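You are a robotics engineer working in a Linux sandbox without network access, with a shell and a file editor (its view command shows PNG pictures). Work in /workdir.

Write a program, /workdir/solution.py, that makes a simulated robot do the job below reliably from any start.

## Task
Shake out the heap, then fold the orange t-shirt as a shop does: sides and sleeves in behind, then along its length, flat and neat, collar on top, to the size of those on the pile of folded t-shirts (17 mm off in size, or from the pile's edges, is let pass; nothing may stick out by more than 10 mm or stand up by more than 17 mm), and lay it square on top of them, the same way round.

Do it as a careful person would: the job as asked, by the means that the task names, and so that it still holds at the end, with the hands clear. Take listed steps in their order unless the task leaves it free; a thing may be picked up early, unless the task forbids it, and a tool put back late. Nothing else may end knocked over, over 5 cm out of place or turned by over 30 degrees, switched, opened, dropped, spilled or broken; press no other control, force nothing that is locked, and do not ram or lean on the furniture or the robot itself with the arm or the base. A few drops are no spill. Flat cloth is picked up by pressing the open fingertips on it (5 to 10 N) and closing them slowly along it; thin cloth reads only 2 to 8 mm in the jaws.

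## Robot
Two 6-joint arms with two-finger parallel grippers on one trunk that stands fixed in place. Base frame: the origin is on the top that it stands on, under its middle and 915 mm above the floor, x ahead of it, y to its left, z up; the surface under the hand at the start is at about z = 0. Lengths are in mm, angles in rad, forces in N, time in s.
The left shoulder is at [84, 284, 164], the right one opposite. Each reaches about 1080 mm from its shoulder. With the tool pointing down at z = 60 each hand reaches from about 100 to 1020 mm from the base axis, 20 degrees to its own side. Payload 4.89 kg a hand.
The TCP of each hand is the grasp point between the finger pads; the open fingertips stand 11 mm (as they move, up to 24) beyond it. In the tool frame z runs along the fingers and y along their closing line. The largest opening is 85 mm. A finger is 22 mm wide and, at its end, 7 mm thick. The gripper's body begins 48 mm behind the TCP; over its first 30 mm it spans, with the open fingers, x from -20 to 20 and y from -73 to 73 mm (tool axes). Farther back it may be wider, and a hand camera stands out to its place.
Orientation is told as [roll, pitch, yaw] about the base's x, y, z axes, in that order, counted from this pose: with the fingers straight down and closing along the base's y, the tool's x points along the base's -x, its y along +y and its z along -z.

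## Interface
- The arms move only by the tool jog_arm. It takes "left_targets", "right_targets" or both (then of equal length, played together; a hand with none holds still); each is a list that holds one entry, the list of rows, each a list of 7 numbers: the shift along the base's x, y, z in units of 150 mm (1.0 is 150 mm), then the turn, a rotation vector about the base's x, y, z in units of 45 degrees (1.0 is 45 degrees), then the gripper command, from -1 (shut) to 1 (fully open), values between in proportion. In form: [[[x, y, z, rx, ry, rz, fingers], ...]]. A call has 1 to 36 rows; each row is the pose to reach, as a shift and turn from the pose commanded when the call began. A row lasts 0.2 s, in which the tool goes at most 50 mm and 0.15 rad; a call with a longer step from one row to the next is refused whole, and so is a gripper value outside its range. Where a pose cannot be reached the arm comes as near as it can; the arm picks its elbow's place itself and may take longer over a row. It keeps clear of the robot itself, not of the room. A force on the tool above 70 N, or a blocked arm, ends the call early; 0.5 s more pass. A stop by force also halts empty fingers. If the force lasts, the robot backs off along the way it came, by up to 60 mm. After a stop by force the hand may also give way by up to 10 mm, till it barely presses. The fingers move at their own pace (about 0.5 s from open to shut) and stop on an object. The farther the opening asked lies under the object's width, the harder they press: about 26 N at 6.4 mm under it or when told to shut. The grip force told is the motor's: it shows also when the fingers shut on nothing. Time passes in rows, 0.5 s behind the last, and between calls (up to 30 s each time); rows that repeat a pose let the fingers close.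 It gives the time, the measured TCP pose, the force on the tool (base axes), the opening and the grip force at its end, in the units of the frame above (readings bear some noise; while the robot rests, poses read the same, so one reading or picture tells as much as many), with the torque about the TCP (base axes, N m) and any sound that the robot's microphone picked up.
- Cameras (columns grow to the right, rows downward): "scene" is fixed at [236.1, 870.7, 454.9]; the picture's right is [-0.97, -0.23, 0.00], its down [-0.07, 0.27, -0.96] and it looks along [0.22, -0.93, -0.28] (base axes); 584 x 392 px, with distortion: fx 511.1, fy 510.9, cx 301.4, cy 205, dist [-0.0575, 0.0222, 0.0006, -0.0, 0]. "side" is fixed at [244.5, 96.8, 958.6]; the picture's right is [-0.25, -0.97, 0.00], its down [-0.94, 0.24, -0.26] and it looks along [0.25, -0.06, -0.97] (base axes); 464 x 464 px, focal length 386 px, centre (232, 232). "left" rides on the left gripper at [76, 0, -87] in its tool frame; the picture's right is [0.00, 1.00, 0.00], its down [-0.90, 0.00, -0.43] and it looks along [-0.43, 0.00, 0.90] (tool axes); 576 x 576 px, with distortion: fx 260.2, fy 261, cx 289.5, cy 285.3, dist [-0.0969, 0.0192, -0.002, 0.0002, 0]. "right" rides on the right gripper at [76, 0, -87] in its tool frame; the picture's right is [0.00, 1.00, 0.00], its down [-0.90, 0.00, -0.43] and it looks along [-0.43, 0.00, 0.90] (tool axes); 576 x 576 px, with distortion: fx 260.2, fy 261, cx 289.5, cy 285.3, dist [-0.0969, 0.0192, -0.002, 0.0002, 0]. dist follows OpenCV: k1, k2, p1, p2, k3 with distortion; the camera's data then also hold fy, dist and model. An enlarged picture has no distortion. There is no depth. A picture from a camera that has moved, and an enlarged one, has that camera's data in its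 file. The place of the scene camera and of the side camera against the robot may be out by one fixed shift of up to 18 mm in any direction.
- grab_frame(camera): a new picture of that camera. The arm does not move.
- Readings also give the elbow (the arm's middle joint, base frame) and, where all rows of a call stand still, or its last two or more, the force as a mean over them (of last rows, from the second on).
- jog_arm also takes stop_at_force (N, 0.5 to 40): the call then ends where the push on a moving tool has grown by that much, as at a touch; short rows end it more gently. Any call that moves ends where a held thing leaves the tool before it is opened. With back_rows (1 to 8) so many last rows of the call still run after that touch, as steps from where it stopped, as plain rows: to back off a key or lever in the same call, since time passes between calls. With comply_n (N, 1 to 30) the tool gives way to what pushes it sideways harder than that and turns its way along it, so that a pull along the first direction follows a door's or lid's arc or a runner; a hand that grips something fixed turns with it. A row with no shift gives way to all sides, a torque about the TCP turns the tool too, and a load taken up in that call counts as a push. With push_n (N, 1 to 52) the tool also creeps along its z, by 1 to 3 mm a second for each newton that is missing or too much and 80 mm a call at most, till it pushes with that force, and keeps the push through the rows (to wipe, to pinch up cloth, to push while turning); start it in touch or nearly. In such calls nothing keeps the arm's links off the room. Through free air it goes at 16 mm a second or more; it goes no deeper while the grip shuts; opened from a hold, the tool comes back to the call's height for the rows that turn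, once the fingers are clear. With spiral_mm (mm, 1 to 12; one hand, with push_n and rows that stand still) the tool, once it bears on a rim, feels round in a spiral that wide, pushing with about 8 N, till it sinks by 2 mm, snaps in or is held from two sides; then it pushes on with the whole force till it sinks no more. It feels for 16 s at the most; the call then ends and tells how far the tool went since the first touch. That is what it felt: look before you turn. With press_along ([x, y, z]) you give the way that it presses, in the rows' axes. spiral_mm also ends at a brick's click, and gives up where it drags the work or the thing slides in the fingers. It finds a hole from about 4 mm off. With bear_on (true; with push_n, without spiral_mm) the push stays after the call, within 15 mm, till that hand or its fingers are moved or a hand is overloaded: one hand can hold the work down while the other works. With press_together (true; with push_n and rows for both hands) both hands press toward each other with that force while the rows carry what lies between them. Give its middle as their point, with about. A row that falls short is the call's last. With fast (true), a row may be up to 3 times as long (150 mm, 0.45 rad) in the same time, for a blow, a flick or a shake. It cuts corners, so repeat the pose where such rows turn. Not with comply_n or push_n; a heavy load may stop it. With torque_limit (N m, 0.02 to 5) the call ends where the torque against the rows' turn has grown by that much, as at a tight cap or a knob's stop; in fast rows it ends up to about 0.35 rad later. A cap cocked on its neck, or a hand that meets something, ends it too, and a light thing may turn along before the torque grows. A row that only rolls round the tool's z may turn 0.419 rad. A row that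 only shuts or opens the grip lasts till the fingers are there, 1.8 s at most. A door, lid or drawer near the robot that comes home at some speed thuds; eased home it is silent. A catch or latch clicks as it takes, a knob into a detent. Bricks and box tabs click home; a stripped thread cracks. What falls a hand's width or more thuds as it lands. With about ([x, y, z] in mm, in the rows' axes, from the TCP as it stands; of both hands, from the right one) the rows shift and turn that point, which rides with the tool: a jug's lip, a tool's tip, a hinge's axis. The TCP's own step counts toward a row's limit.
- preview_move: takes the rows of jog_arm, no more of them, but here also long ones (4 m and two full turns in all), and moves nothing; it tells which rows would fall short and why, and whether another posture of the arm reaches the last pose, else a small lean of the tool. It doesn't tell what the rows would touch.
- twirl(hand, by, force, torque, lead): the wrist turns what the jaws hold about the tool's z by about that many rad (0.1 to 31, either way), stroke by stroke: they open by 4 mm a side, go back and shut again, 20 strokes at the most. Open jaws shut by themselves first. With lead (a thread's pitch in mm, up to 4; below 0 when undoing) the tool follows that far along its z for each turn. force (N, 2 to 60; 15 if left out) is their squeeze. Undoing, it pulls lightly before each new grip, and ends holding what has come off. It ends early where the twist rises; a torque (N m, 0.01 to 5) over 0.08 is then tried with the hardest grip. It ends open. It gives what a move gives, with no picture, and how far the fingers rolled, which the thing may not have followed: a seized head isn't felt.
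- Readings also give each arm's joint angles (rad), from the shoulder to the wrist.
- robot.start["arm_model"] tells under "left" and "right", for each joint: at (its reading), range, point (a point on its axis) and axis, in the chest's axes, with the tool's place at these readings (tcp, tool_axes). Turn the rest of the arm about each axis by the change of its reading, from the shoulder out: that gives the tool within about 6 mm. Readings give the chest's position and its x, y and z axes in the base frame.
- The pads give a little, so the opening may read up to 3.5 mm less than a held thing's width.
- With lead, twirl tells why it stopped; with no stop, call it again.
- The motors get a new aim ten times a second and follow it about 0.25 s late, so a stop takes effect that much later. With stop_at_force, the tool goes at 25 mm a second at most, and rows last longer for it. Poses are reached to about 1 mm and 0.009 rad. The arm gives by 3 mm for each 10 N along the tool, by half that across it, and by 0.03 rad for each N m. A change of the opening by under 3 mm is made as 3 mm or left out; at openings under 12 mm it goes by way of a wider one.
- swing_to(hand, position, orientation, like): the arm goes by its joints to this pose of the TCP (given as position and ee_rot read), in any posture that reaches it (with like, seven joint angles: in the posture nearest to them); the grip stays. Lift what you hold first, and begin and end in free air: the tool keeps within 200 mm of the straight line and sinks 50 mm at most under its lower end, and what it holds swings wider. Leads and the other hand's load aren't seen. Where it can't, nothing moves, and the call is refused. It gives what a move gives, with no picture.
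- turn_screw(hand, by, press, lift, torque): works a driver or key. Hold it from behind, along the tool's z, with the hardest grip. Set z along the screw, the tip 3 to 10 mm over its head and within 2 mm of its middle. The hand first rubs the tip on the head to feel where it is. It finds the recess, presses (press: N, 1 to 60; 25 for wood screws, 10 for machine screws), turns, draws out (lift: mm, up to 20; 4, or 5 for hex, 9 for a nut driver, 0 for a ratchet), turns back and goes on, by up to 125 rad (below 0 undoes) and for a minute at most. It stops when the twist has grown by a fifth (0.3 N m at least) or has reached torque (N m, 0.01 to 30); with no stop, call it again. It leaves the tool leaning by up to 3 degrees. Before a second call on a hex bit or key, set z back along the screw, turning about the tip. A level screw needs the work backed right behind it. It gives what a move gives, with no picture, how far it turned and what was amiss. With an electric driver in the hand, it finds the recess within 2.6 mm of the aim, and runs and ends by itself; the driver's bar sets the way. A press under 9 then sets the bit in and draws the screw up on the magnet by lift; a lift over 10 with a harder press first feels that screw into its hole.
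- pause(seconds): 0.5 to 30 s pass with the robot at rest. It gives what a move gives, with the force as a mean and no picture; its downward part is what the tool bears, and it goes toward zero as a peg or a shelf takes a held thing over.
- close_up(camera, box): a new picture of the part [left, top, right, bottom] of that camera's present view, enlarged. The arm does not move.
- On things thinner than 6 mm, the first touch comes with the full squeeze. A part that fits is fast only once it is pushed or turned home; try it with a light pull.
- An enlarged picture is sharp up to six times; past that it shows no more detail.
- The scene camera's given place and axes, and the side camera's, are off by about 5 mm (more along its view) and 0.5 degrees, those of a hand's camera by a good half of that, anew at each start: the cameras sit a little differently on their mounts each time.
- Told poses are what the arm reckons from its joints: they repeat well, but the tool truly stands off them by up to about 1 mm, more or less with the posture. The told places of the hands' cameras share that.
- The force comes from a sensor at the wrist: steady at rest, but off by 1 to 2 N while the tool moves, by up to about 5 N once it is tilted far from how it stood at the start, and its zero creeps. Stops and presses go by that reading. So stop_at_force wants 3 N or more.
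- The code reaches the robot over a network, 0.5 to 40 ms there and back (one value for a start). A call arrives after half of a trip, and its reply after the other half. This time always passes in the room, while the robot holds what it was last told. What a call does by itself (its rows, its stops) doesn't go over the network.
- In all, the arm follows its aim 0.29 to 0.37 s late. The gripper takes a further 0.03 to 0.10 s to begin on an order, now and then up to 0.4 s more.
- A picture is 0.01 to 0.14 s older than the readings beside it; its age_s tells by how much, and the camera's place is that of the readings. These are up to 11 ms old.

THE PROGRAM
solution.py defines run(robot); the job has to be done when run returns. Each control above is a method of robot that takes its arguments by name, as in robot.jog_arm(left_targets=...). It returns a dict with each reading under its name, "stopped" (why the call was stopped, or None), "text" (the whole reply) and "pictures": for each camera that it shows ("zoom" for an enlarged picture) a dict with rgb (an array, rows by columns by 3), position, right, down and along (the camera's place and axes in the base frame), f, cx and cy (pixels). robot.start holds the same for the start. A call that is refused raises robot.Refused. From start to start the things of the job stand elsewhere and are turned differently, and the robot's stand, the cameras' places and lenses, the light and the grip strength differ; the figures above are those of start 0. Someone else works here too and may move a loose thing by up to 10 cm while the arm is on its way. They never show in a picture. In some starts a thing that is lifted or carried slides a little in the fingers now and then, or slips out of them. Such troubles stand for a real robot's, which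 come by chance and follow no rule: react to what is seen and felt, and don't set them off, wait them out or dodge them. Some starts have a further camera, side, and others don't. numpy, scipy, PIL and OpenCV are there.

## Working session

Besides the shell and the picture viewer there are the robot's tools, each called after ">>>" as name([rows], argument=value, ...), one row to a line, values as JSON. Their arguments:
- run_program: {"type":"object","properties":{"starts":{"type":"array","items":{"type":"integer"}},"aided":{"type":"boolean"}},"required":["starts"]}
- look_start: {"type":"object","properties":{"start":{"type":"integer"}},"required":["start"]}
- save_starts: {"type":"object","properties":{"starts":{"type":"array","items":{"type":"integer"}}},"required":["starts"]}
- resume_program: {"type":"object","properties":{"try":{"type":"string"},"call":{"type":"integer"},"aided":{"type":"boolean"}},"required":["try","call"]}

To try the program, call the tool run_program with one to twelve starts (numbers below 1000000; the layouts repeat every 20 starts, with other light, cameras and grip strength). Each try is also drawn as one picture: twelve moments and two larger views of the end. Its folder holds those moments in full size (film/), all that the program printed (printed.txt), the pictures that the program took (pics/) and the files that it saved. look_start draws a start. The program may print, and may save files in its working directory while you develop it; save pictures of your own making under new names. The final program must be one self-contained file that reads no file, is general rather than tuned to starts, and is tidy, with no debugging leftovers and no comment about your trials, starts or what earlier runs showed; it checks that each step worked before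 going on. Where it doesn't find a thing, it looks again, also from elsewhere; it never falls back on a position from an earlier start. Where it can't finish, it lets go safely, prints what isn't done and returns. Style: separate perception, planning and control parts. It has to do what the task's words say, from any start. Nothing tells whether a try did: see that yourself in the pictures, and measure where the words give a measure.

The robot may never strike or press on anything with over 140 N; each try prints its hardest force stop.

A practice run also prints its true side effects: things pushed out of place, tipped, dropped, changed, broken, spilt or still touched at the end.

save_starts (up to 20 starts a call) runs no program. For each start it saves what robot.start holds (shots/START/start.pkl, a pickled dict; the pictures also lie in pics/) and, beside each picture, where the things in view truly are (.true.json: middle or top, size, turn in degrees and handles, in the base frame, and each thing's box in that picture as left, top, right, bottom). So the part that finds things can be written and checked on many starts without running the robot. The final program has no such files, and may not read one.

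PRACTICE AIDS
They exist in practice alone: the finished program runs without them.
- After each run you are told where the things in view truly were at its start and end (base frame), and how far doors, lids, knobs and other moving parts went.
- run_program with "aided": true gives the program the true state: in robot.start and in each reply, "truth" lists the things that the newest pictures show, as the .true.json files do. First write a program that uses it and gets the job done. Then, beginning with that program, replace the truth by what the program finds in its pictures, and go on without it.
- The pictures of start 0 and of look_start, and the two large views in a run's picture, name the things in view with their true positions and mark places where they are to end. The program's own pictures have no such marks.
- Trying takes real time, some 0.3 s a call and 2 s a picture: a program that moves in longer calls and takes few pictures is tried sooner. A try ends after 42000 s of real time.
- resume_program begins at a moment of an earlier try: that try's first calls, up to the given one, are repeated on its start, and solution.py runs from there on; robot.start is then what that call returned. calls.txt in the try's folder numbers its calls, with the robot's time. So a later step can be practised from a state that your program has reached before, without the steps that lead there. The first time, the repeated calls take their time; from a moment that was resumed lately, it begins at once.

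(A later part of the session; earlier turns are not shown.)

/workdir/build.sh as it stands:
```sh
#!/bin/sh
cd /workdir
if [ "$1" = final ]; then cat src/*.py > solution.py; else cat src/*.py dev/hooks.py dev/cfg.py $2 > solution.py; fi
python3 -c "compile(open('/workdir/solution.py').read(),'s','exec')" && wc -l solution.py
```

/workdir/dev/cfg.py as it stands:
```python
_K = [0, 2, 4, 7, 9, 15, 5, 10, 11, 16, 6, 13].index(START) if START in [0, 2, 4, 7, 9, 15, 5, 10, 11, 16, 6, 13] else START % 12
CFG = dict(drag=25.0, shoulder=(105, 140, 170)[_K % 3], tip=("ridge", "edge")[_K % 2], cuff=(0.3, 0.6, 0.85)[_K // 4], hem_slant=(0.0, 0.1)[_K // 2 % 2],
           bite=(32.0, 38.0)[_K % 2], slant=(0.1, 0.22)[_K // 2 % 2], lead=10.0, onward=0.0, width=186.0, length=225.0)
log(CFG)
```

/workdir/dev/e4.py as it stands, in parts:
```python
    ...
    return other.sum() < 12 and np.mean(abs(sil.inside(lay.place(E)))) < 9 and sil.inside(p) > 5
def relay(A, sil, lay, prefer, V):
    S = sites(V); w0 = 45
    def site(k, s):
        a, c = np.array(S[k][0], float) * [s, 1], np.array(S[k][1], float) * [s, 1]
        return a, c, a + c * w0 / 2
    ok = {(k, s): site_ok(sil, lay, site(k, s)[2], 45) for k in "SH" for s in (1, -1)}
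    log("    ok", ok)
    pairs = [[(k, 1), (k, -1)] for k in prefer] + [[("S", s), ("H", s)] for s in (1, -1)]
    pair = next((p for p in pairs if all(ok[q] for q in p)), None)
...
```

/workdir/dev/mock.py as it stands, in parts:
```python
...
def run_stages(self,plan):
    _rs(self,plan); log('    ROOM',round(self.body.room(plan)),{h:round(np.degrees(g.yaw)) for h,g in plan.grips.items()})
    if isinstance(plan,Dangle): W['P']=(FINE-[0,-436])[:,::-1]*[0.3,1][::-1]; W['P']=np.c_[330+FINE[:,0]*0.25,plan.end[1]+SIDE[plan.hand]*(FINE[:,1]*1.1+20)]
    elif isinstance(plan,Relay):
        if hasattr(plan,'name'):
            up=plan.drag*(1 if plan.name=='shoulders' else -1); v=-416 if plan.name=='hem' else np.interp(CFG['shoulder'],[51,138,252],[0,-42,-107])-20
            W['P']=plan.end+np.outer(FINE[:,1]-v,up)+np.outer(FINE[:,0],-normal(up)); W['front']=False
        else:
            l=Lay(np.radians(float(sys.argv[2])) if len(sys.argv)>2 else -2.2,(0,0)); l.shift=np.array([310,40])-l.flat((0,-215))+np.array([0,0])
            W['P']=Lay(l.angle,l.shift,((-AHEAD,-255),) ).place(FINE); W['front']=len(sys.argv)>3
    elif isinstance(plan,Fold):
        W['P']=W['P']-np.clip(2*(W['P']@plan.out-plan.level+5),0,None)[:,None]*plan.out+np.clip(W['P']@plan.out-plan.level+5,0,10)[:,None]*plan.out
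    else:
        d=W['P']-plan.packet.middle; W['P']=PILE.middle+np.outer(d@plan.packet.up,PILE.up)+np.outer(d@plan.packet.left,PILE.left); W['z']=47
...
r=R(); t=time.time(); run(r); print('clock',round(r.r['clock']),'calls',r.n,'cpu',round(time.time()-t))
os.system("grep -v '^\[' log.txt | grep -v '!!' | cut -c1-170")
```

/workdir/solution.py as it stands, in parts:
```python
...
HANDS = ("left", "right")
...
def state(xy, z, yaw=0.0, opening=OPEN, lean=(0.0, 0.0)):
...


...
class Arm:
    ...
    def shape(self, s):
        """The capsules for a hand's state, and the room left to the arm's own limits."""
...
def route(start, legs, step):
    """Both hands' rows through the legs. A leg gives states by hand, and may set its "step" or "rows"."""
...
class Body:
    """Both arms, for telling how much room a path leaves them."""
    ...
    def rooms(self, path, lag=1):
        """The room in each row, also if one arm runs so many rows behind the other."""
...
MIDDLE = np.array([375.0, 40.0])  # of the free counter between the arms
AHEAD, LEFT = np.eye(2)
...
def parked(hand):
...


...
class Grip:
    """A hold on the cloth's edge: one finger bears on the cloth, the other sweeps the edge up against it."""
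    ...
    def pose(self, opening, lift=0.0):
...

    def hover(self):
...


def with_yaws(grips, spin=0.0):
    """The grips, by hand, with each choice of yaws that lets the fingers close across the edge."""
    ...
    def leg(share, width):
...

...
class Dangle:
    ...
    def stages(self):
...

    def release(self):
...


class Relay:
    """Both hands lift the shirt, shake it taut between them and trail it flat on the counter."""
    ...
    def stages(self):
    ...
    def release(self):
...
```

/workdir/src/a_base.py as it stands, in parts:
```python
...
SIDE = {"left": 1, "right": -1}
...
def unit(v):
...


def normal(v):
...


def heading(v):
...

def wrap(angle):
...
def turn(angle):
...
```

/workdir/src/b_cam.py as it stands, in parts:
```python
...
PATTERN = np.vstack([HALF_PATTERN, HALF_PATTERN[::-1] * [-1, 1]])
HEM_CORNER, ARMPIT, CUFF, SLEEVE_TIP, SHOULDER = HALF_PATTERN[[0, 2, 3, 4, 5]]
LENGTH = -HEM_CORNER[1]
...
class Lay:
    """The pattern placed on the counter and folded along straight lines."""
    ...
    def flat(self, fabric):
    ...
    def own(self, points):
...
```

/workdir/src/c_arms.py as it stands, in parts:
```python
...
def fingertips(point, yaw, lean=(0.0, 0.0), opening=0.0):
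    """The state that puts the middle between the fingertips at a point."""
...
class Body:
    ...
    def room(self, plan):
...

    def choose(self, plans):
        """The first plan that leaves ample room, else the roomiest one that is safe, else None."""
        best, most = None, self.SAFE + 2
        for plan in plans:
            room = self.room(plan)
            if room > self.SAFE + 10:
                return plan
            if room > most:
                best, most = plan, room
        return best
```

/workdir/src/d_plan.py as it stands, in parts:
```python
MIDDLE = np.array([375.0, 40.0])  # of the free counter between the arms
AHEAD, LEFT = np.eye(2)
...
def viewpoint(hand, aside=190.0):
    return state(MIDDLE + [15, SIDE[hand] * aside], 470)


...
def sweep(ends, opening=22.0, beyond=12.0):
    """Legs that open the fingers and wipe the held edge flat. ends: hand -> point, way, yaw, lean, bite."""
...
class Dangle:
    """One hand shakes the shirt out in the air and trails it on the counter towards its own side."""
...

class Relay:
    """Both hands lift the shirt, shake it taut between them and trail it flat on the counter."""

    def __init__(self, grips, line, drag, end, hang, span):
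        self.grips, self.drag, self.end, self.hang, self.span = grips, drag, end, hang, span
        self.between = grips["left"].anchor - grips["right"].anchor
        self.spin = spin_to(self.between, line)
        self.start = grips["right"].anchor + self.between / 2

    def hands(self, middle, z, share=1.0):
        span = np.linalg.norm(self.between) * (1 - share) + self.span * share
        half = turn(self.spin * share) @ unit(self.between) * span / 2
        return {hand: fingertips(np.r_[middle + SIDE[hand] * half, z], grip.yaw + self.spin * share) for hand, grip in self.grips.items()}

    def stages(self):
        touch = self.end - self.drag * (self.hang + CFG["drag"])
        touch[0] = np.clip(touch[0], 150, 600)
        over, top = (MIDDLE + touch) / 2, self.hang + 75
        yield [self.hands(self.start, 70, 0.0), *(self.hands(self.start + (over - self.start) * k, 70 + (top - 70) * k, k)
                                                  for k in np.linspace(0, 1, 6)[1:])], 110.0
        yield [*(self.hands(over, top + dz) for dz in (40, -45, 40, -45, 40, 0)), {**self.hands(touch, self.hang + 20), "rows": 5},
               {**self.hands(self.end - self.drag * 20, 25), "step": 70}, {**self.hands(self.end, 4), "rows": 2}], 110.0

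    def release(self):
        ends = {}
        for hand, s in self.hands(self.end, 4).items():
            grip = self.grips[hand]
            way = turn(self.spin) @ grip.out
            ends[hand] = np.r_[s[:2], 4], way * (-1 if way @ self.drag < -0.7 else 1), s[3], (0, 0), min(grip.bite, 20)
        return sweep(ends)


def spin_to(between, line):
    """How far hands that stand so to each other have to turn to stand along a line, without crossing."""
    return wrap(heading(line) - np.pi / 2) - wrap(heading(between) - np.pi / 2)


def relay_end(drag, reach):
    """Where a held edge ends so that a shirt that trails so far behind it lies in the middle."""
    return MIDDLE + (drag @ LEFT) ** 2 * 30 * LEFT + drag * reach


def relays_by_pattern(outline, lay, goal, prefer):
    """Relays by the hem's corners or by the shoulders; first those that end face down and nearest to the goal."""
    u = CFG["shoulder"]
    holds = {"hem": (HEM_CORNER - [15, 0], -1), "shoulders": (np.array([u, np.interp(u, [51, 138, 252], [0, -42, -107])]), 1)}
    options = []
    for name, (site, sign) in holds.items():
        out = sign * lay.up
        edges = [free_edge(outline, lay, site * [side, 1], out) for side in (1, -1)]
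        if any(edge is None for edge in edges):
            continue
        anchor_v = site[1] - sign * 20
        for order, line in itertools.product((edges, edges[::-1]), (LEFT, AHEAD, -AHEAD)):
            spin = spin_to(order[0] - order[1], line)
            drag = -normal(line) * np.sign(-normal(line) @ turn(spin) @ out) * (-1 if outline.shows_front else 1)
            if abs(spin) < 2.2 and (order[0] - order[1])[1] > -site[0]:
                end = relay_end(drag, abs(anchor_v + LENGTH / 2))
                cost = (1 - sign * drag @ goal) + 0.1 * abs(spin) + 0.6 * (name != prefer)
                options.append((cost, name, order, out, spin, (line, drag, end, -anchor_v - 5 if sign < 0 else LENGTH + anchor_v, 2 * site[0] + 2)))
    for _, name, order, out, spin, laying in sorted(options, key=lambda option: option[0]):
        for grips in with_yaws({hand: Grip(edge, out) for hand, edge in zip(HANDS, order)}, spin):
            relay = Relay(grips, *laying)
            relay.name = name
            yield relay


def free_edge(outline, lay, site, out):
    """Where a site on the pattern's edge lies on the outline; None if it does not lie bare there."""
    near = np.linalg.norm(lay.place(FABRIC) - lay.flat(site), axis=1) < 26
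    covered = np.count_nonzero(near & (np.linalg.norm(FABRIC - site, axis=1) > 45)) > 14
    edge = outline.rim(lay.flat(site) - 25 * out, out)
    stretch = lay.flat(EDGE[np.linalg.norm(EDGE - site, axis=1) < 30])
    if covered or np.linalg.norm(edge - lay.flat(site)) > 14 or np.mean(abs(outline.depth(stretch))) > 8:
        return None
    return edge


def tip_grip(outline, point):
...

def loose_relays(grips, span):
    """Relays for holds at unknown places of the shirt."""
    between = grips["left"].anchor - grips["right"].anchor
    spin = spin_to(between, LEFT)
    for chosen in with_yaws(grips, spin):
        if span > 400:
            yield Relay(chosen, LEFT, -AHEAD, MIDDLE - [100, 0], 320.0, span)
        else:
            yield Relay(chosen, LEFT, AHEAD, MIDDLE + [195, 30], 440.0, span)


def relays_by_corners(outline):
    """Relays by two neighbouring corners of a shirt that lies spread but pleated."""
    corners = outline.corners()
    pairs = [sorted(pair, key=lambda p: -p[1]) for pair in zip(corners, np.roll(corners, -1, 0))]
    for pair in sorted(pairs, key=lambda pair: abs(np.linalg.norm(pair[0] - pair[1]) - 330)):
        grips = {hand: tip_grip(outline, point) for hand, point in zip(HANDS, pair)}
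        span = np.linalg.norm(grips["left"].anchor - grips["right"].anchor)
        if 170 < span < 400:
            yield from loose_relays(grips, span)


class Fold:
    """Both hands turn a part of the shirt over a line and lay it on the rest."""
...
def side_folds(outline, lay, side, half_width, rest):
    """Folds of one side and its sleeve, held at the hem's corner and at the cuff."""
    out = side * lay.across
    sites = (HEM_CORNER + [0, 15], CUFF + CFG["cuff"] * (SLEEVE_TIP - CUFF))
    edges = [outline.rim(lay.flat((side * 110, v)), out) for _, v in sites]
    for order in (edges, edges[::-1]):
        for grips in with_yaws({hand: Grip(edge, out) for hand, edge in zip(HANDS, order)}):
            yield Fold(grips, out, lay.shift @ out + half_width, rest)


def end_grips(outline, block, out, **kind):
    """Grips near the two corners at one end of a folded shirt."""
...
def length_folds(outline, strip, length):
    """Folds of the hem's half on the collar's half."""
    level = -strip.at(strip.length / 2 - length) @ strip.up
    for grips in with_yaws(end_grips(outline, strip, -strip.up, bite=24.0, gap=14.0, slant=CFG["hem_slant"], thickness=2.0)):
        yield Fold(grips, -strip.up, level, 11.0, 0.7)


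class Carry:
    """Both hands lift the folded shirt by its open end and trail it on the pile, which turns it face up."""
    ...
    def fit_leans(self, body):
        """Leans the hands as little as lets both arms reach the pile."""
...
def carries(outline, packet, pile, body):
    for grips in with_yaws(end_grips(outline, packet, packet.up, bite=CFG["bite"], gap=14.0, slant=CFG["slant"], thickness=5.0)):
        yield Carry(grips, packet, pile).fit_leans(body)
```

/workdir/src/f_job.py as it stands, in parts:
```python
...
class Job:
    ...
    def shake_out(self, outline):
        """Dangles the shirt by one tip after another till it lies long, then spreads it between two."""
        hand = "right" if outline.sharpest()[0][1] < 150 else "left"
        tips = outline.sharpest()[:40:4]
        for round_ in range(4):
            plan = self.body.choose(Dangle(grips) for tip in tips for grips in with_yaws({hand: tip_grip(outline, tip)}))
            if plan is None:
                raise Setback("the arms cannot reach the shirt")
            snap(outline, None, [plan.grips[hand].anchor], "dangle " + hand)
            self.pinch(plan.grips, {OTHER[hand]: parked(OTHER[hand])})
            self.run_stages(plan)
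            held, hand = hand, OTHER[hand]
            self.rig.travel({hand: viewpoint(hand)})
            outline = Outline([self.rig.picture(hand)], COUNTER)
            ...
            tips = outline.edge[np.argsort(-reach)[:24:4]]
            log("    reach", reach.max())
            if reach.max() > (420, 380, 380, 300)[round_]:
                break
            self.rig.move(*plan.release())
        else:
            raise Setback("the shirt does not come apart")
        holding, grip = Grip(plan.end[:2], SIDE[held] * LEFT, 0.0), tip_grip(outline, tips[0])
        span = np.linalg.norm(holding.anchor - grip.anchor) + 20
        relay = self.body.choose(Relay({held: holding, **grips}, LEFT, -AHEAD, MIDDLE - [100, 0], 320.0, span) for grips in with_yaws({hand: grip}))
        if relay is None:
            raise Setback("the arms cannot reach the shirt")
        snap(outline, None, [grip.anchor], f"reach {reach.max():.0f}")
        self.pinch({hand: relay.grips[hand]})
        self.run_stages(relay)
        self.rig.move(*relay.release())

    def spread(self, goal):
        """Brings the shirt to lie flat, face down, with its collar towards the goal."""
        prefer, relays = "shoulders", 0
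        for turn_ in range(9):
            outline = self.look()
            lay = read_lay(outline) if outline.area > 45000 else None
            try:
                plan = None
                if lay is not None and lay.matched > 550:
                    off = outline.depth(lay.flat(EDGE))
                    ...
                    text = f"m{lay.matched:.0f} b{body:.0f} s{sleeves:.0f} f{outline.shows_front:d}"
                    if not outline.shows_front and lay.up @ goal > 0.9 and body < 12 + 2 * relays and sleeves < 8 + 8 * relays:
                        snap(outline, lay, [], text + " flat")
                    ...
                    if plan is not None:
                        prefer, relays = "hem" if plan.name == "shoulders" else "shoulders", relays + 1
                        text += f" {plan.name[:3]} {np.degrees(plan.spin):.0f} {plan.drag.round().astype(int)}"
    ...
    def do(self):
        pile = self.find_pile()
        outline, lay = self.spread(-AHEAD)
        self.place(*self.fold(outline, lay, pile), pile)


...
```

```bash
cd /workdir && sed -i 's/os.system("grep/os.system(r"grep/' dev/mock.py && cat > /tmp/t4.py <<'EOF'
import os,pickle
os.makedirs('/tmp/w',exist_ok=True); os.chdir('/tmp/w')
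exec(open('/workdir/solution.py').read())
np.set_printoptions(precision=0,suppress=True,linewidth=200)
body=Body(pickle.load(open('/workdir/shots/0/start.pkl','rb')))
def explain(plan):
    start = {hand: plan.grips[hand].hover() if hand in plan.grips else parked(hand) for hand in HANDS}
    legs = [{}, {hand: grip.pose(grip.opening) for hand, grip in plan.grips.items()}]+[leg for stage, _ in plan.stages() for leg in stage] + plan.release()
    p=route(start, [{hand: leg[hand] for hand in HANDS if hand in leg} for leg in legs], 90.0)
    r=body.rooms(p,0).reshape(3,-1)
    k=np.unravel_index(r.argmin(),r.shape); print(r.min(1),'worst',k[0],k[1],'of',r.shape[1],*[np.r_[p[h][k[1]][:3],np.degrees(p[h][k[1]][3:6])] for h in HANDS])
if __name__=='__main__':
  holding=Grip(np.array([330,-300.]),-LEFT,0.0); grip=Grip(np.array([330,160.]),LEFT,30,16)
  for grips in with_yaws({'left':grip}): explain(Relay({'right':holding,**grips},LEFT,-AHEAD,MIDDLE-[100,0],320.,450))
  print('hand near its base: room by distance')
  for y in (200,240,260,280,300,320):
    print(y,[round(body.arms['left'].shape(state((x,y),28))[1]) for x in (150,200,230,260,290,320)],[round(body.arms['right'].shape(state((x,-y),28))[1]) for x in (150,200,230,260,290,320)])
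EOF
python3 /tmp/t4.py
```

```text
[  3.  45. 277.] worst 0 25 of 27 [275. 306.  28.   0.   0.   0.] [ 275. -206.   28.    0.    0.    0.]
[-38.  45. 277.] worst 0 25 of 27 [ 275.  306.   28. -180.    0.    0.] [ 275. -206.   28.    0.    0.    0.]
hand near its base: room by distance
200 [-2, 18, 33, 51, 67, 67] [-2, 18, 34, 52, 67, 67]
240 [-28, -10, 6, 25, 46, 67] [-28, -9, 7, 25, 47, 67]
260 [-36, -21, -5, 14, 35, 59] [-36, -21, -5, 14, 36, 59]
280 [-39, -30, -15, 3, 25, 49] [-39, -29, -15, 4, 26, 50]
300 [-41, -36, -24, -6, 17, 41] [-41, -36, -23, -5, 17, 41]
320 [-92, -39, -30, -13, 9, 34] [-90, -39, -30, -13, 9, 34]
```

```bash
cd /workdir && python3 - <<'EOF'
s=open('/workdir/src/d_plan.py').read()
a=s.index('def loose_relays'); b=s.index('def relays_by_corners')
s=s[:a]+'''def loose_relays(grips, held=None):
    """Relays for holds at unknown places of the shirt; held is a grip, by hand, that is already made."""
    both = {**grips, **(held or {})}
    between = both["left"].anchor - both["right"].anchor
    span = np.linalg.norm(between) + (20 if held else 10)
    ways = [(-AHEAD, MIDDLE + [x, -30], 320.0) for x in (-95, -75, -55)] if held else [(AHEAD, MIDDLE + [195, 30], 440.0)]
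    for drag, end, hang in ways:
        for chosen in with_yaws(grips, spin_to(between, LEFT)):
            yield Relay({**both, **chosen}, LEFT, drag, end, hang, span)


'''+s[b:]
s=s.replace('''        span = np.linalg.norm(grips["left"].anchor - grips["right"].anchor)
        if 170 < span < 400:
            yield from loose_relays(grips, span)''','''        if 200 < np.linalg.norm(pair[0] - pair[1]) < 440:
            yield from loose_relays(grips)''')
open('/workdir/src/d_plan.py','w').write(s)
s=open('/workdir/src/f_job.py').read()
s=s.replace('''        span = np.linalg.norm(holding.anchor - grip.anchor) + 20
        relay = self.body.choose(Relay({held: holding, **grips}, LEFT, -AHEAD, MIDDLE - [100, 0], 320.0, span) for grips in with_yaws({hand: grip}))
''','''        relay = self.body.choose(loose_relays({hand: grip}, {held: holding}))
''')
open('/workdir/src/f_job.py','w').write(s)
EOF
./build.sh && python3 dev/mock.py 0 && python3 dev/mock.py 2 -2.2 front
```

```text
1092 solution.py
{'drag': 25.0, 'shoulder': 105, 'tip': 'ridge', 'cuff': 0.3, 'hem_slant': 0.0, 'bite': 32.0, 'slant': 0.1, 'lead': 10.0, 'onward': 0.0, 'width': 186.0, 'length': 225.0}
pile [298. 514.] 3.0 178 223 32.0 None
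heights [np.float64(41.8), np.float64(41.8)]
  v1 s0 v1 dangle right
    ROOM 60 {'right': -44}
    reach 464.17002206279886
  v2 s0 v2 reach 464
    ROOM 30 {'left': -51, 'right': 0}
  v3 s0 v3 m840 b189 s39 f0 sho 35 [1 0]
    ROOM 60 {'left': -126, 'right': 54}
  v4 s0 v4 m1656 b3 s2 f0 sho -0 [1 0]
    ROOM 60 {'left': -90, 'right': 90}
  v5 s0 v5 m1656 b3 s2 f0 sho -0 [1 0]
    ROOM 60 {'left': -90, 'right': 90}
  v6 s0 v6 m1656 b3 s2 f0 sho -0 [1 0]
    ROOM 60 {'left': -90, 'right': 90}
  v7 s0 v7 m1656 b3 s2 f0 sho -0 [1 0]
    ROOM 60 {'left': -90, 'right': 90}
  v8 s0 v8 m1656 b3 s2 f0 sho -0 [1 0]
    ROOM 60 {'left': -90, 'right': 90}
  v9 s0 v9 m1656 b3 s2 f0 sho -0 [1 0]
    ROOM 60 {'left': -90, 'right': 90}
  v10 s0 v10 m1656 b3 s2 f0 sho -0 [1 0]
    ROOM 60 {'left': -90, 'right': 90}
GAVE UP the shirt does not lie flat
Not done: the shirt does not lie flat
clock 139 calls 67 cpu 11
{'drag': 25.0, 'shoulder': 140, 'tip': 'edge', 'cuff': 0.3, 'hem_slant': 0.0, 'bite': 38.0, 'slant': 0.1, 'lead': 10.0, 'onward': 0.0, 'width': 186.0, 'length': 225.0}
pile [273. 519.] -18.6 178 221 32.0 None
heights [np.float64(41.8), np.float64(41.8)]
  v1 s2 v1 dangle right
    ROOM 60 {'right': 46}
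    reach 464.17002206279886
  v2 s2 v2 reach 464
    ROOM 33 {'left': 39, 'right': 0}
  v3 s2 v3 m960 b105 s187 f1 corners
    ROOM 60 {'left': -81, 'right': 43}
  v4 s2 v4 m960 b105 s187 f1 corners
    ROOM 60 {'left': -81, 'right': 43}
  v5 s2 v5 m960 b105 s187 f1 corners
    ROOM 60 {'left': -81, 'right': 43}
  v6 s2 v6 m960 b105 s187 f1 corners
    ROOM 60 {'left': -81, 'right': 43}
  v7 s2 v7 m960 b105 s187 f1 corners
    ROOM 60 {'left': -81, 'right': 43}
  v8 s2 v8 m960 b105 s187 f1 corners
    ROOM 60 {'left': -81, 'right': 43}
  v9 s2 v9 m960 b105 s187 f1 corners
    ROOM 60 {'left': -81, 'right': 43}
  v10 s2 v10 m960 b105 s187 f1 corners
    ROOM 60 {'left': -81, 'right': 43}
GAVE UP the shirt does not lie flat
Not done: the shirt does not lie flat
clock 140 calls 67 cpu 8
```

```bash
cd /workdir && cat > /tmp/t5.py <<'EOF'
__name__='x'; exec(open('/tmp/t4.py').read())
def flat_grips(up,name,mid=MIDDLE):
    site,sign=((HEM_CORNER-[15,0],-1) if name=='hem' else (np.array([120,-33.]),1))
    e=[mid+up*(site[1]+218)+normal(up)*s*site[0] for s in (1,-1)]
    return e,sign*up,site,sign
for name in ('hem','sho'):
  for deg0,line in ((0,0),(0,180),(0,20),(0,160),(90,90),(-90,90),(70,90),(-70,90)):
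    up=turn(np.radians(deg0))[:,0]; L=turn(np.radians(line))[:,0]
    e,out,site,sign=flat_grips(up,name,MIDDLE+[0,30*abs(up[1])])
    for order in (e,e[::-1]):
        spin=spin_to(order[0]-order[1],L)
        if abs(spin)>2.2: continue
        drag=turn(spin)@out; av=site[1]-sign*20
        plans=[Relay(g,L,drag,relay_end(drag,abs(av+218)),-av-5 if sign<0 else 436+av,2*site[0]) for g in with_yaws({h:Grip(p,out) for h,p in zip(HANDS,order)},spin)]
        print(name,'up',deg0,'line',line,'spin',round(np.degrees(spin)),'->up',round(np.degrees(heading(sign*drag))),end=' ')
        explain(max(plans,key=body.room))
EOF
python3 /tmp/t5.py
```

```text
hem up 0 line 0 spin -90 ->up -90 [-14.  13.   4.] worst 0 13 of 34 [517. -64. 550.   0.   0.   0.] [233. -64. 550.  -0.   0.   0.]
hem up 0 line 0 spin 90 ->up 90 [ 34.  -8. -89.] worst 2 0 of 34 [ 161. -102.   68.  -90.    0.    0.] [161. 182.  68. -90.   0.   0.]
hem up 0 line 180 spin 90 ->up 90 [ 12. -97.  86.] worst 1 20 of 34 [233. 308. 455.   0.   0.   0.] [517. 308. 455.   0.   0.   0.]
hem up 0 line 20 spin -70 ->up -70 [ -8.  49. -21.] worst 2 33 of 34 [ 427.  340.   68. -160.    0.    0.] [160. 243.  68.  20.   0.   0.]
hem up 0 line 20 spin 110 ->up 110 [ 34.  43. -89.] worst 2 0 of 34 [ 161. -102.   68.  -90.    0.    0.] [161. 182.  68. -90.   0.   0.]
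hem up 0 line 160 spin 70 ->up 70 [ 12. -88.  85.] worst 1 20 of 34 [323. 339. 455. -20.   0.   0.] [590. 242. 455. 160.   0.   0.]
hem up 90 line 90 spin -90 ->up 0 [ 8. 62. 88.] worst 0 32 of 34 [136. 182.  28. -90.   0.   0.] [ 136. -102.   28.  -90.    0.    0.]
hem up 90 line 90 spin 90 ->up 180 [ 62.  62. 119.] worst 0 1 of 34 [ 517. -144.   23.    0.    0.    0.] [ 233. -144.   23.    0.    0.    0.]
hem up -90 line 90 spin 90 ->up 0 [ 8. 23. 10.] worst 0 32 of 34 [136. 182.  28.  90.   0.   0.] [ 136. -102.   28.   90.    0.    0.]
hem up -90 line 90 spin -90 ->up -180 [-20.  62. 133.] worst 0 1 of 34 [233. 284.  23.   0.   0.   0.] [517. 284.  23.  -0.   0.   0.]
hem up 70 line 90 spin -70 ->up 0 [  8.  62. 112.] worst 0 32 of 34 [136. 182.  28. -90.   0.   0.] [ 136. -102.   28.   90.    0.    0.]
hem up 70 line 90 spin 110 ->up -180 [62. 54. 98.] worst 1 2 of 34 [ 441. -166.   94.  -20.    0.    0.] [174. -69.  94. -20.   0.   0.]
hem up -70 line 90 spin 70 ->up 0 [ 8. 58.  1.] worst 2 0 of 34 [ 435.  318.   68. -160.    0.    0.] [168. 221.  68.  20.   0.   0.]
hem up -70 line 90 spin -110 ->up -180 [-15.  62. 108.] worst 0 1 of 34 [168. 221.  23.  20.   0.   0.] [435. 318.  23.  20.   0.   0.]
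sho up 0 line 0 spin -90 ->up -90 [62.  1. 25.] worst 1 20 of 34 [495. 313. 427.   0.   0.   0.] [255. 313. 427.   0.   0.   0.]
sho up 0 line 0 spin 90 ->up 90 [ 16.  30. -89.] worst 2 4 of 34 [544. -95. 172. -72.   0.   0.] [470. 133. 172. -72.   0.   0.]
sho up 0 line 180 spin 90 ->up 90 [ 2. 62. 43.] worst 0 32 of 34 [255. 276.  28.   0.   0.   0.] [495. 276.  28.  -0.   0.   0.]
sho up 0 line 20 spin -70 ->up -70 [62. 60. 40.] worst 2 20 of 34 [405. 336. 427.  20.   0.   0.] [179. 254. 427.  20.   0.   0.]
sho up 0 line 20 spin 110 ->up 110 [ 13.  59. -89.] worst 2 0 of 34 [556. -80.  68. -90.   0.   0.] [556. 160.  68. -90.   0.   0.]
sho up 0 line 160 spin 70 ->up 70 [51. 62. 68.] worst 0 32 of 34 [333. 301.  28. -20.   0.   0.] [558. 219.  28. 160.   0.   0.]
sho up 90 line 90 spin -90 ->up 0 [12. 62. 92.] worst 0 1 of 33 [255. 251.  23.   0.   0.   0.] [495. 251.  23.  -0.   0.   0.]
sho up 90 line 90 spin 90 ->up 180 [37. 40. 37.] worst 2 0 of 33 [495. 251.  68.   0.   0.   0.] [255. 251.  68.  -0.   0.   0.]
sho up -90 line 90 spin 90 ->up 0 [62. 62. 77.] worst 0 1 of 33 [ 495. -111.   23.    0.    0.    0.] [ 255. -111.   23.    0.    0.    0.]
sho up -90 line 90 spin -90 ->up -180 [37. 62. 50.] worst 0 31 of 33 [169. 160.  28. -90.   0.   0.] [169. -80.  28. -90.   0.   0.]
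sho up 70 line 90 spin -70 ->up 0 [ 50.  62. 121.] worst 0 1 of 33 [324. 279.  23. -20.   0.   0.] [550. 197.  23. 160.   0.   0.]
sho up 70 line 90 spin 110 ->up 180 [37. 40. 16.] worst 2 0 of 33 [550. 197.  68. -20.   0.   0.] [324. 279.  68. -20.   0.   0.]
sho up -70 line 90 spin 70 ->up 0 [ 62.  62. 104.] worst 0 1 of 33 [ 550.  -61.   23. -160.    0.    0.] [ 324. -143.   23.   20.    0.    0.]
sho up -70 line 90 spin -110 ->up -180 [37. 62. 36.] worst 2 0 of 33 [ 324. -143.   68.   20.    0.    0.] [550. -61.  68.  20.   0.   0.]
```

```bash
cd /workdir && cat > /tmp/t5.py <<'EOF'
__name__='x'; exec(open('/tmp/t4.py').read())
CFG['drag']=5
def flat_grips(up,name,mid=MIDDLE):
    site,sign=((HEM_CORNER-[15,0],-1) if name=='hem' else (np.array([120,-33.]),1))
    e=[mid+up*(site[1]+218)+normal(up)*s*site[0] for s in (1,-1)]
    return e,sign*up,site,sign
def centred(up):
    P=np.outer(PATTERN[:,1]+218,up)+np.outer(PATTERN[:,0],normal(up))
    far=P[P[:,0]+ 630-P[:,0].max()>485]
    return np.array([630-P[:,0].max(), max(-165-far[:,1].min(),-20)])
def best(up0,mid0,name,up1,mid1):
    e,out,site,sign=flat_grips(up0,name,mid0); drag=sign*up1; spin=wrap(heading(up1)-heading(up0)); r=-99
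    for order in (e,e[::-1]):
        L=turn(spin)@unit(order[0]-order[1])
        if abs(spin_to(order[0]-order[1],L)-spin)>0.01: continue
        av=site[1]-sign*20
        for g in with_yaws({h:Grip(p,out) for h,p in zip(HANDS,order)},spin):
            r=max(r,body.room(Relay(g,L,drag,mid1+drag*abs(av+218),-av-5 if sign<0 else 436+av,2*site[0])))
    return round(r)
for deg in (50,60,70,80,90,100,110,120,-50,-60,-70,-80,-90,-100,-110,-120):
    up=turn(np.radians(deg))[:,0]; m=centred(up)
    print(deg,m,'in',[best(AHEAD,MIDDLE,n,up,m) for n in ('hem','sho')],'out',[best(up,m,n,-AHEAD,MIDDLE) for n in ('hem','sho')])
EOF
python3 /tmp/t5.py
```

```text
50 [366. -20.] in [-12, 11] out [16, -22]
60 [356. -20.] in [-12, 32] out [45, 8]
70 [355. -20.] in [-23, 52] out [16, 35]
80 [363. -20.] in [-34, 42] out [3, 37]
90 [378.  53.] in [-73, 13] out [62, 37]
100 [401.  22.] in [-63, 36] out [62, 37]
110 [408. -14.] in [-55, 2] out [62, 37]
120 [385. -20.] in [-45, -28] out [62, 37]
-50 [366. -20.] in [-15, 13] out [-1, -33]
-60 [356.  -1.] in [-12, 24] out [35, 3]
-70 [355. -20.] in [-33, 50] out [52, 28]
-80 [363. -16.] in [-40, 40] out [31, 36]
-90 [378.  11.] in [-31, 37] out [16, 37]
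-100 [401.  32.] in [-26, 16] out [35, 37]
-110 [408.  25.] in [-29, -3] out [62, 37]
-120 [385.  57.] in [-13, -42] out [62, 37]
```

```bash
cd /workdir && python3 - <<'EOF'
s=open('/workdir/src/d_plan.py').read()
a=s.index('class Relay:'); b=s.index('def free_edge')
s=s[:a]+'''class Relay:
    """Both hands lift the shirt, shake it taut between them and trail it flat on the counter."""

    def __init__(self, grips, spin, drag, end, hang, span):
        self.grips, self.spin, self.drag, self.end, self.hang, self.span = grips, spin, drag, end, hang, span
        self.between = grips["left"].anchor - grips["right"].anchor
        self.start = grips["right"].anchor + self.between / 2

    def hands(self, middle, z, share=1.0):
        span = np.linalg.norm(self.between) * (1 - share) + self.span * share
        half = turn(self.spin * share) @ unit(self.between) * span / 2
        return {hand: fingertips(np.r_[middle + SIDE[hand] * half, z], grip.yaw + self.spin * share) for hand, grip in self.grips.items()}

    def stages(self):
        touch = np.clip(self.end - self.drag * (self.hang + CFG["drag"]), (150, -230), (600, 250))
        over, top = (MIDDLE + touch) / 2, self.hang + 75
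        yield [self.hands(self.start, 70, 0.0), *(self.hands(self.start + (over - self.start) * k, 70 + (top - 70) * k, k)
                                                  for k in np.linspace(0, 1, 6)[1:])], 110.0
        yield [*(self.hands(over, top + dz) for dz in (40, -45, 40, -45, 40, 0)), {**self.hands(touch, self.hang + 20), "rows": 5},
               {**self.hands(self.end - self.drag * 20, 25), "step": 70}, {**self.hands(self.end, 4), "rows": 2}], 110.0

    def release(self):
        ends = {}
        for hand, s in self.hands(self.end, 4).items():
            grip = self.grips[hand]
            way = turn(self.spin) @ grip.out
            ends[hand] = np.r_[s[:2], 4], way * (-1 if way @ self.drag < -0.7 else 1), s[3], (0, 0), min(grip.bite, 20)
        return sweep(ends)


def askew(between):
    """How far the line from the right hand to the left one is turned from the robot's own."""
    return wrap(heading(between) - np.pi / 2)


# Ways to lay the shirt flat, best first: its collar's heading and its middle. The first is the one for folding.
LAYOUTS = ((np.pi, MIDDLE), (1.3, MIDDLE - [15, 55]), (-1.3, MIDDLE - [15, 55]), (0.0, MIDDLE))


def relays_by_pattern(outline, lay, prefer):
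    """Relays by the hem's corners or by the shoulders that lay the shirt face down, best first."""
    u = CFG["shoulder"]
    holds = {"hem": (HEM_CORNER - [15, 0], -1), "shoulders": (np.array([u, np.interp(u, [51, 138, 252], [0, -42, -107])]), 1)}
    edges = {name: [free_edge(outline, lay, site * [side, 1], sign * lay.up) for side in (1, -1)] for name, (site, sign) in holds.items()}
    names = sorted((name for name in holds if all(edge is not None for edge in edges[name])), key=lambda name: name != prefer)
    for (angle, middle), name in itertools.product(LAYOUTS, names):
        (site, sign), up = holds[name], turn(angle)[:, 0]
        spin = wrap(angle - heading(lay.up) + np.pi * outline.shows_front)
        from_middle = sign * (site[1] + LENGTH / 2) - 20
        for order in (edges[name], edges[name][::-1]):
            first = askew(order[0] - order[1])
            if max(abs(first), abs(first + spin)) < 2.2:
                for grips in with_yaws({hand: Grip(edge, sign * lay.up) for hand, edge in zip(HANDS, order)}, spin):
                    relay = Relay(grips, spin, sign * up, middle + sign * up * from_middle, LENGTH / 2 + from_middle, 2 * site[0] + 2)
                    relay.name = name
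                    yield relay


'''+s[b:]
s=s.replace('''        for chosen in with_yaws(grips, spin_to(between, LEFT)):
            yield Relay({**both, **chosen}, LEFT, drag, end, hang, span)''','''        for chosen in with_yaws(grips, -askew(between)):
            yield Relay({**both, **chosen}, -askew(between), drag, end, hang, span)''')
open('/workdir/src/d_plan.py','w').write(s)
s=open('/workdir/src/f_job.py').read()
s=s.replace("def spread(self, goal):","def spread(self):").replace("with its collar towards the goal","with its collar towards the robot").replace("lay.up @ goal > 0.9","lay.up @ AHEAD < -0.9").replace("lay, goal, prefer","lay, prefer").replace("self.spread(-AHEAD)","self.spread()")
open('/workdir/src/f_job.py','w').write(s)
EOF
./build.sh && python3 dev/mock.py 0 && python3 dev/mock.py 2 -1.0 front | tail -n +5
```

```text
1083 solution.py
{'drag': 25.0, 'shoulder': 105, 'tip': 'ridge', 'cuff': 0.3, 'hem_slant': 0.0, 'bite': 32.0, 'slant': 0.1, 'lead': 10.0, 'onward': 0.0, 'width': 186.0, 'length': 225.0}
pile [298. 514.] 3.0 178 223 32.0 None
heights [np.float64(41.8), np.float64(41.8)]
  v1 s0 v1 dangle right
    ROOM 60 {'right': -44}
    reach 464.17002206279886
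  v2 s0 v2 reach 464
    ROOM 30 {'left': -51, 'right': 0}
  v3 s0 v3 m840 b189 s39 f0 sho 110 [0 1]
    ROOM 22 {'left': -126, 'right': 54}
  v4 s0 v4 m1656 b2 s2 f0 sho -0 [0 1]
    ROOM 22 {'left': -15, 'right': -15}
  v5 s0 v5 m1656 b2 s2 f0 sho -0 [0 1]
    ROOM 22 {'left': -15, 'right': -15}
  v6 s0 v6 m1656 b2 s2 f0 sho -0 [0 1]
    ROOM 22 {'left': -15, 'right': -15}
  v7 s0 v7 m1656 b2 s2 f0 sho -0 [0 1]
    ROOM 22 {'left': -15, 'right': -15}
  v8 s0 v8 m1656 b2 s2 f0 sho -0 [0 1]
    ROOM 22 {'left': -15, 'right': -15}
  v9 s0 v9 m1656 b2 s2 f0 sho -0 [0 1]
    ROOM 22 {'left': -15, 'right': -15}
  v10 s0 v10 m1656 b2 s2 f0 sho -0 [0 1]
    ROOM 22 {'left': -15, 'right': -15}
GAVE UP the shirt does not lie flat
Not done: the shirt does not lie flat
clock 143 calls 68 cpu 11
    ROOM 60 {'right': 46}
    reach 464.17002206279886
  v2 s2 v2 reach 464
    ROOM 33 {'left': 39, 'right': 0}
  v3 s2 v3 m948 b105 s189 f1 corners
    ROOM 60 {'left': -71, 'right': 49}
  v4 s2 v4 m948 b105 s189 f1 corners
    ROOM 60 {'left': -71, 'right': 49}
  v5 s2 v5 m948 b105 s189 f1 corners
    ROOM 60 {'left': -71, 'right': 49}
  v6 s2 v6 m948 b105 s189 f1 corners
    ROOM 60 {'left': -71, 'right': 49}
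  v7 s2 v7 m948 b105 s189 f1 corners
    ROOM 60 {'left': -71, 'right': 49}
  v8 s2 v8 m948 b105 s189 f1 corners
    ROOM 60 {'left': -71, 'right': 49}
  v9 s2 v9 m948 b105 s189 f1 corners
    ROOM 60 {'left': -71, 'right': 49}
  v10 s2 v10 m948 b105 s189 f1 corners
    ROOM 60 {'left': -71, 'right': 49}
GAVE UP the shirt does not lie flat
Not done: the shirt does not lie flat
clock 140 calls 67 cpu 8
```

```bash
cd /workdir && python3 - <<'EOF'
s=open('/workdir/src/c_arms.py').read()
a=s.index('    def choose(self')
s=s[:a]+'''    def choose(self, groups):
        """From the first group of plans that has a safe one, the first with ample room, else the roomiest."""
        for plans in groups:
            best, most = None, self.SAFE
            for plan in plans:
                room = self.room(plan)
                if room > self.SAFE + 12:
                    return plan
                if room > most:
                    best, most = plan, room
            if best is not None:
                return best
        return None


'''
open('/workdir/src/c_arms.py','w').write(s)
s=open('/workdir/src/d_plan.py').read()
s=s.replace('''                for grips in with_yaws({hand: Grip(edge, sign * lay.up) for hand, edge in zip(HANDS, order)}, spin):
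                    relay = Relay(grips, spin, sign * up, middle + sign * up * from_middle, LENGTH / 2 + from_middle, 2 * site[0] + 2)
                    relay.name = name
                    yield relay
''','''                yield [Relay(grips, spin, sign * up, middle + sign * up * from_middle, LENGTH / 2 + from_middle, 2 * site[0] + 2, name)
                       for grips in with_yaws({hand: Grip(edge, sign * lay.up) for hand, edge in zip(HANDS, order)}, spin)]
''')
s=s.replace('''end, hang, span):
        self.grips, self.spin, self.drag, self.end, self.hang, self.span = grips, spin, drag, end, hang, span
''','''end, hang, span, name="tips"):
        self.grips, self.spin, self.drag, self.end, self.hang, self.span, self.name = grips, spin, drag, end, hang, span, name
''')
s=s.replace('''        for chosen in with_yaws(grips, -askew(between)):
            yield Relay({**both, **chosen}, -askew(between), drag, end, hang, span)''','''        yield [Relay({**both, **chosen}, -askew(between), drag, end, hang, span) for chosen in with_yaws(grips, -askew(between))]''')
s=s.replace('''    for order in (edges, edges[::-1]):
        for grips in with_yaws({hand: Grip(edge, out) for hand, edge in zip(HANDS, order)}):
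            yield Fold(grips, out, lay.shift @ out + half_width, rest)''','''    yield [Fold(grips, out, lay.shift @ out + half_width, rest) for order in (edges, edges[::-1])
           for grips in with_yaws({hand: Grip(edge, out) for hand, edge in zip(HANDS, order)})]''')
s=s.replace('''    for grips in with_yaws(end_grips(outline, strip, -strip.up, bite=24.0, gap=14.0, slant=CFG["hem_slant"], thickness=2.0)):
        yield Fold(grips, -strip.up, level, 11.0, 0.7)''','''    grips = end_grips(outline, strip, -strip.up, bite=24.0, gap=14.0, slant=CFG["hem_slant"], thickness=2.0)
    yield [Fold(chosen, -strip.up, level, 11.0, 0.7) for chosen in with_yaws(grips)]''')
s=s.replace('''    for grips in with_yaws(end_grips(outline, packet, packet.up, bite=CFG["bite"], gap=14.0, slant=CFG["slant"], thickness=5.0)):
        yield Carry(grips, packet, pile).fit_leans(body)''','''    grips = end_grips(outline, packet, packet.up, bite=CFG["bite"], gap=14.0, slant=CFG["slant"], thickness=5.0)
    yield (Carry(chosen, packet, pile).fit_leans(body) for chosen in with_yaws(grips))''')
open('/workdir/src/d_plan.py','w').write(s)
s=open('/workdir/src/f_job.py').read()
s=s.replace("self.body.choose(Dangle(grips) for tip in tips for grips in with_yaws({hand: tip_grip(outline, tip)}))","self.body.choose(map(Dangle, with_yaws({hand: tip_grip(outline, tip)})) for tip in tips)")
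open('/workdir/src/f_job.py','w').write(s)
EOF
./build.sh && cat > /tmp/t5.py <<'EOF'
__name__='x'; exec(open('/tmp/t4.py').read())
free_edge=lambda o,lay,site,out: lay.flat(site)
class O: shows_front=False
for u in (105,140,170):
  CFG['shoulder']=u
  for a,m in LAYOUTS:
    lay=Lay(a-np.pi/2,m+turn(a)[:,0]*218)
    print(u,round(np.degrees(a)),[(g[0].name[:3],round(np.degrees(heading(g[0].drag*(1 if g[0].name[0]=='s' else -1)))),round(max(map(body.room,g)))) for g in relays_by_pattern(O,lay,'shoulders')])
CFG['shoulder']=105
a,m=LAYOUTS[1]; lay=Lay(a-np.pi/2,m+turn(a)[:,0]*218)
for g in list(relays_by_pattern(O,lay,'shoulders'))[:2]:
    for p in g: explain(p)
EOF
python3 /tmp/t5.py
```

```text
1082 solution.py
105 180 [('sho', 180, 47), ('hem', 180, 62), ('sho', 74, -2), ('hem', 74, -4), ('sho', -74, -16), ('hem', -74, 7)]
105 74 [('sho', 180, 6), ('hem', 180, 13), ('sho', 74, -2), ('sho', 74, 22), ('hem', 74, -4), ('hem', 74, -41), ('sho', -74, 25), ('hem', -74, -45), ('sho', 0, 60), ('hem', 0, 7)]
105 -74 [('sho', 180, 6), ('hem', 180, 39), ('sho', 74, 22), ('hem', 74, -41), ('sho', -74, -16), ('sho', -74, 25), ('hem', -74, 7), ('hem', -74, -45), ('sho', 0, 60), ('hem', 0, 7)]
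105 0 [('sho', 74, 22), ('hem', 74, -41), ('sho', -74, 25), ('hem', -74, -45), ('sho', 0, 60), ('hem', 0, 7)]
140 180 [('sho', 180, 23), ('hem', 180, 62), ('sho', 74, -11), ('hem', 74, -4), ('sho', -74, -22), ('hem', -74, 7)]
140 74 [('sho', 180, 23), ('hem', 180, 13), ('sho', 74, -11), ('sho', 74, 53), ('hem', 74, -4), ('hem', 74, -41), ('sho', -74, 36), ('hem', -74, -45), ('sho', 0, 62), ('hem', 0, 7)]
140 -74 [('sho', 180, 23), ('hem', 180, 39), ('sho', 74, 44), ('hem', 74, -41), ('sho', -74, -22), ('sho', -74, 36), ('hem', -74, 7), ('hem', -74, -45), ('sho', 0, 44), ('hem', 0, 7)]
140 0 [('sho', 74, 53), ('hem', 74, -41), ('sho', -74, 36), ('hem', -74, -45), ('sho', 0, 62), ('hem', 0, 7)]
170 180 [('sho', 180, 8), ('hem', 180, 62), ('sho', 74, -18), ('hem', 74, -4), ('sho', -74, -28), ('hem', -74, 7)]
170 74 [('sho', 180, 8), ('hem', 180, 13), ('sho', 74, -18), ('sho', 74, 27), ('hem', 74, -4), ('hem', 74, -41), ('sho', -74, 19), ('hem', -74, -45), ('sho', 0, 50), ('hem', 0, 7)]
170 -74 [('sho', 180, 8), ('hem', 180, 39), ('sho', 74, 27), ('hem', 74, -41), ('sho', -74, -28), ('sho', -74, 19), ('hem', -74, 7), ('hem', -74, -45), ('sho', 0, 28), ('hem', 0, 7)]
170 0 [('sho', 74, 27), ('hem', 74, -41), ('sho', -74, 19), ('hem', -74, -45), ('sho', 0, 62), ('hem', 0, 7)]
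[47. 62.  6.] worst 2 0 of 33 [511. 138.  68. -16.   0.   0.] [309. 194.  68. -16.   0.   0.]
[  47. -258.    6.] worst 1 20 of 33 [600. 146. 434.  90.   0.   0.] [600. -66. 434. 270.   0.   0.]
[-12.  62.   6.] worst 0 0 of 33 [ 511.  138.   68. -196.    0.    0.] [309. 194.  68. -16.   0.   0.]
[ -12. -258.    6.] worst 1 20 of 33 [600. 146. 434. -90.   0.   0.] [600. -66. 434. 270.   0.   0.]
[ 62.  13. 111.] worst 1 1 of 34 [ 440. -259.   23.  -16.    0.    0.] [ 166. -183.   23.  -16.    0.    0.]
[  62. -271.   78.] worst 1 32 of 34 [614. 183.  28.  90.   0.   0.] [ 614. -103.   28.  270.    0.    0.]
[ 62.  13. 111.] worst 1 1 of 34 [ 440. -259.   23. -196.    0.    0.] [ 166. -183.   23.  -16.    0.    0.]
[  62. -271.  111.] worst 1 32 of 34 [614. 183.  28. -90.   0.   0.] [ 614. -103.   28.  270.    0.    0.]
```

```bash
cd /workdir && python3 - <<'EOF'
s=open('/workdir/src/d_plan.py').read()
s=s.replace("MIDDLE = np.array([375.0, 40.0])","MIDDLE = np.array([375.0, 25.0])").replace("MIDDLE - [15, 55]","MIDDLE - [15, 30]").replace("MIDDLE + [x, -30]","MIDDLE + [x, -15]").replace("MIDDLE + [195, 30]","MIDDLE + [195, 45]").replace("MIDDLE + [15, SIDE[hand] * aside]","MIDDLE + [15, 15 + SIDE[hand] * aside]")
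s=s.replace('''[0, -42, -107])]), 1)}''','''[0, -42, -107])]), 1),
             "seams": (SHOULDER, 1)}''')
s=s.replace("key=lambda name: name != prefer)","key=lambda name: (name == 'hem') != (prefer == 'hem'))")
open('/workdir/src/d_plan.py','w').write(s)
s=open('/workdir/src/f_job.py').read()
s=s.replace('''"hem" if plan.name == "shoulders" else "shoulders"''','''"shoulders" if plan.name == "hem" else "hem"''')
open('/workdir/src/f_job.py','w').write(s)
s=open('/workdir/dev/mock.py').read()
s=s.replace("if hasattr(plan,'name'):","if plan.name!='tips':").replace("(1 if plan.name=='shoulders' else -1)","(1 if plan.name!='hem' else -1)").replace("np.interp(CFG['shoulder'],","np.interp(plan.span/2-1,")
open('/workdir/dev/mock.py','w').write(s)
EOF
sed -i 's/(105, 140, 170)/(108, 138, 165)/' dev/cfg.py; ./build.sh && python3 dev/mock.py 0 | tail -n +5; python3 dev/mock.py 4 -0.9 | tail -n +5
```

```text
1083 solution.py
    ROOM 60 {'right': -44}
    reach 464.17002206279886
  v2 s0 v2 reach 464
    ROOM 30 {'left': -51, 'right': 0}
  v3 s0 v3 m840 b189 s39 f0 sho 110 [0 1]
    ROOM 28 {'left': -126, 'right': 54}
  v4 s0 v4 m1656 b2 s2 f0 hem 105 [1 0]
    ROOM 19 {'left': -15, 'right': -15}
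  v5 s0 v5 m1656 b3 s2 f0 flat
  v6 s0 v6 side 1 cuff 0.3
    ROOM 52 {'left': 0, 'right': 0}
    side [96, 96, 96, 96, 97, 97, 95, 97, 97, 97, 97, 95]
  v7 s0 v7 side -1 cuff 0.3
    ROOM 62 {'left': 0, 'right': 0}
    side [93, 93, 93, 94, 94, 94, 94, 95, 97, 97, 97, 96]
  v8 s0 v8 strip 190 x 440
    ROOM 52 {'left': -90, 'right': 90}
  v9 s0 v9 packet 188 x 231
GAVE UP the arms cannot reach the shirt
Not done: the arms cannot reach the shirt
clock 95 calls 48 cpu 7
    ROOM 60 {'right': -44}
    reach 464.17002206279886
  v2 s4 v2 reach 464
    ROOM 30 {'left': -51, 'right': 0}
  v3 s4 v3 m948 b103 s189 f0 corners
    ROOM 45 {'left': 17, 'right': -49}
  v4 s4 v4 m948 b103 s189 f0 corners
    ROOM 45 {'left': 17, 'right': -49}
  v5 s4 v5 m948 b103 s189 f0 corners
    ROOM 45 {'left': 17, 'right': -49}
  v6 s4 v6 m948 b103 s189 f0 corners
    ROOM 45 {'left': 17, 'right': -49}
  v7 s4 v7 m948 b103 s189 f0 corners
    ROOM 45 {'left': 17, 'right': -49}
  v8 s4 v8 m948 b103 s189 f0 corners
    ROOM 45 {'left': 17, 'right': -49}
  v9 s4 v9 m948 b103 s189 f0 corners
    ROOM 45 {'left': 17, 'right': -49}
  v10 s4 v10 m948 b103 s189 f0 corners
    ROOM 45 {'left': 17, 'right': -49}
GAVE UP the shirt does not lie flat
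Not done: the shirt does not lie flat
clock 140 calls 67 cpu 8
```

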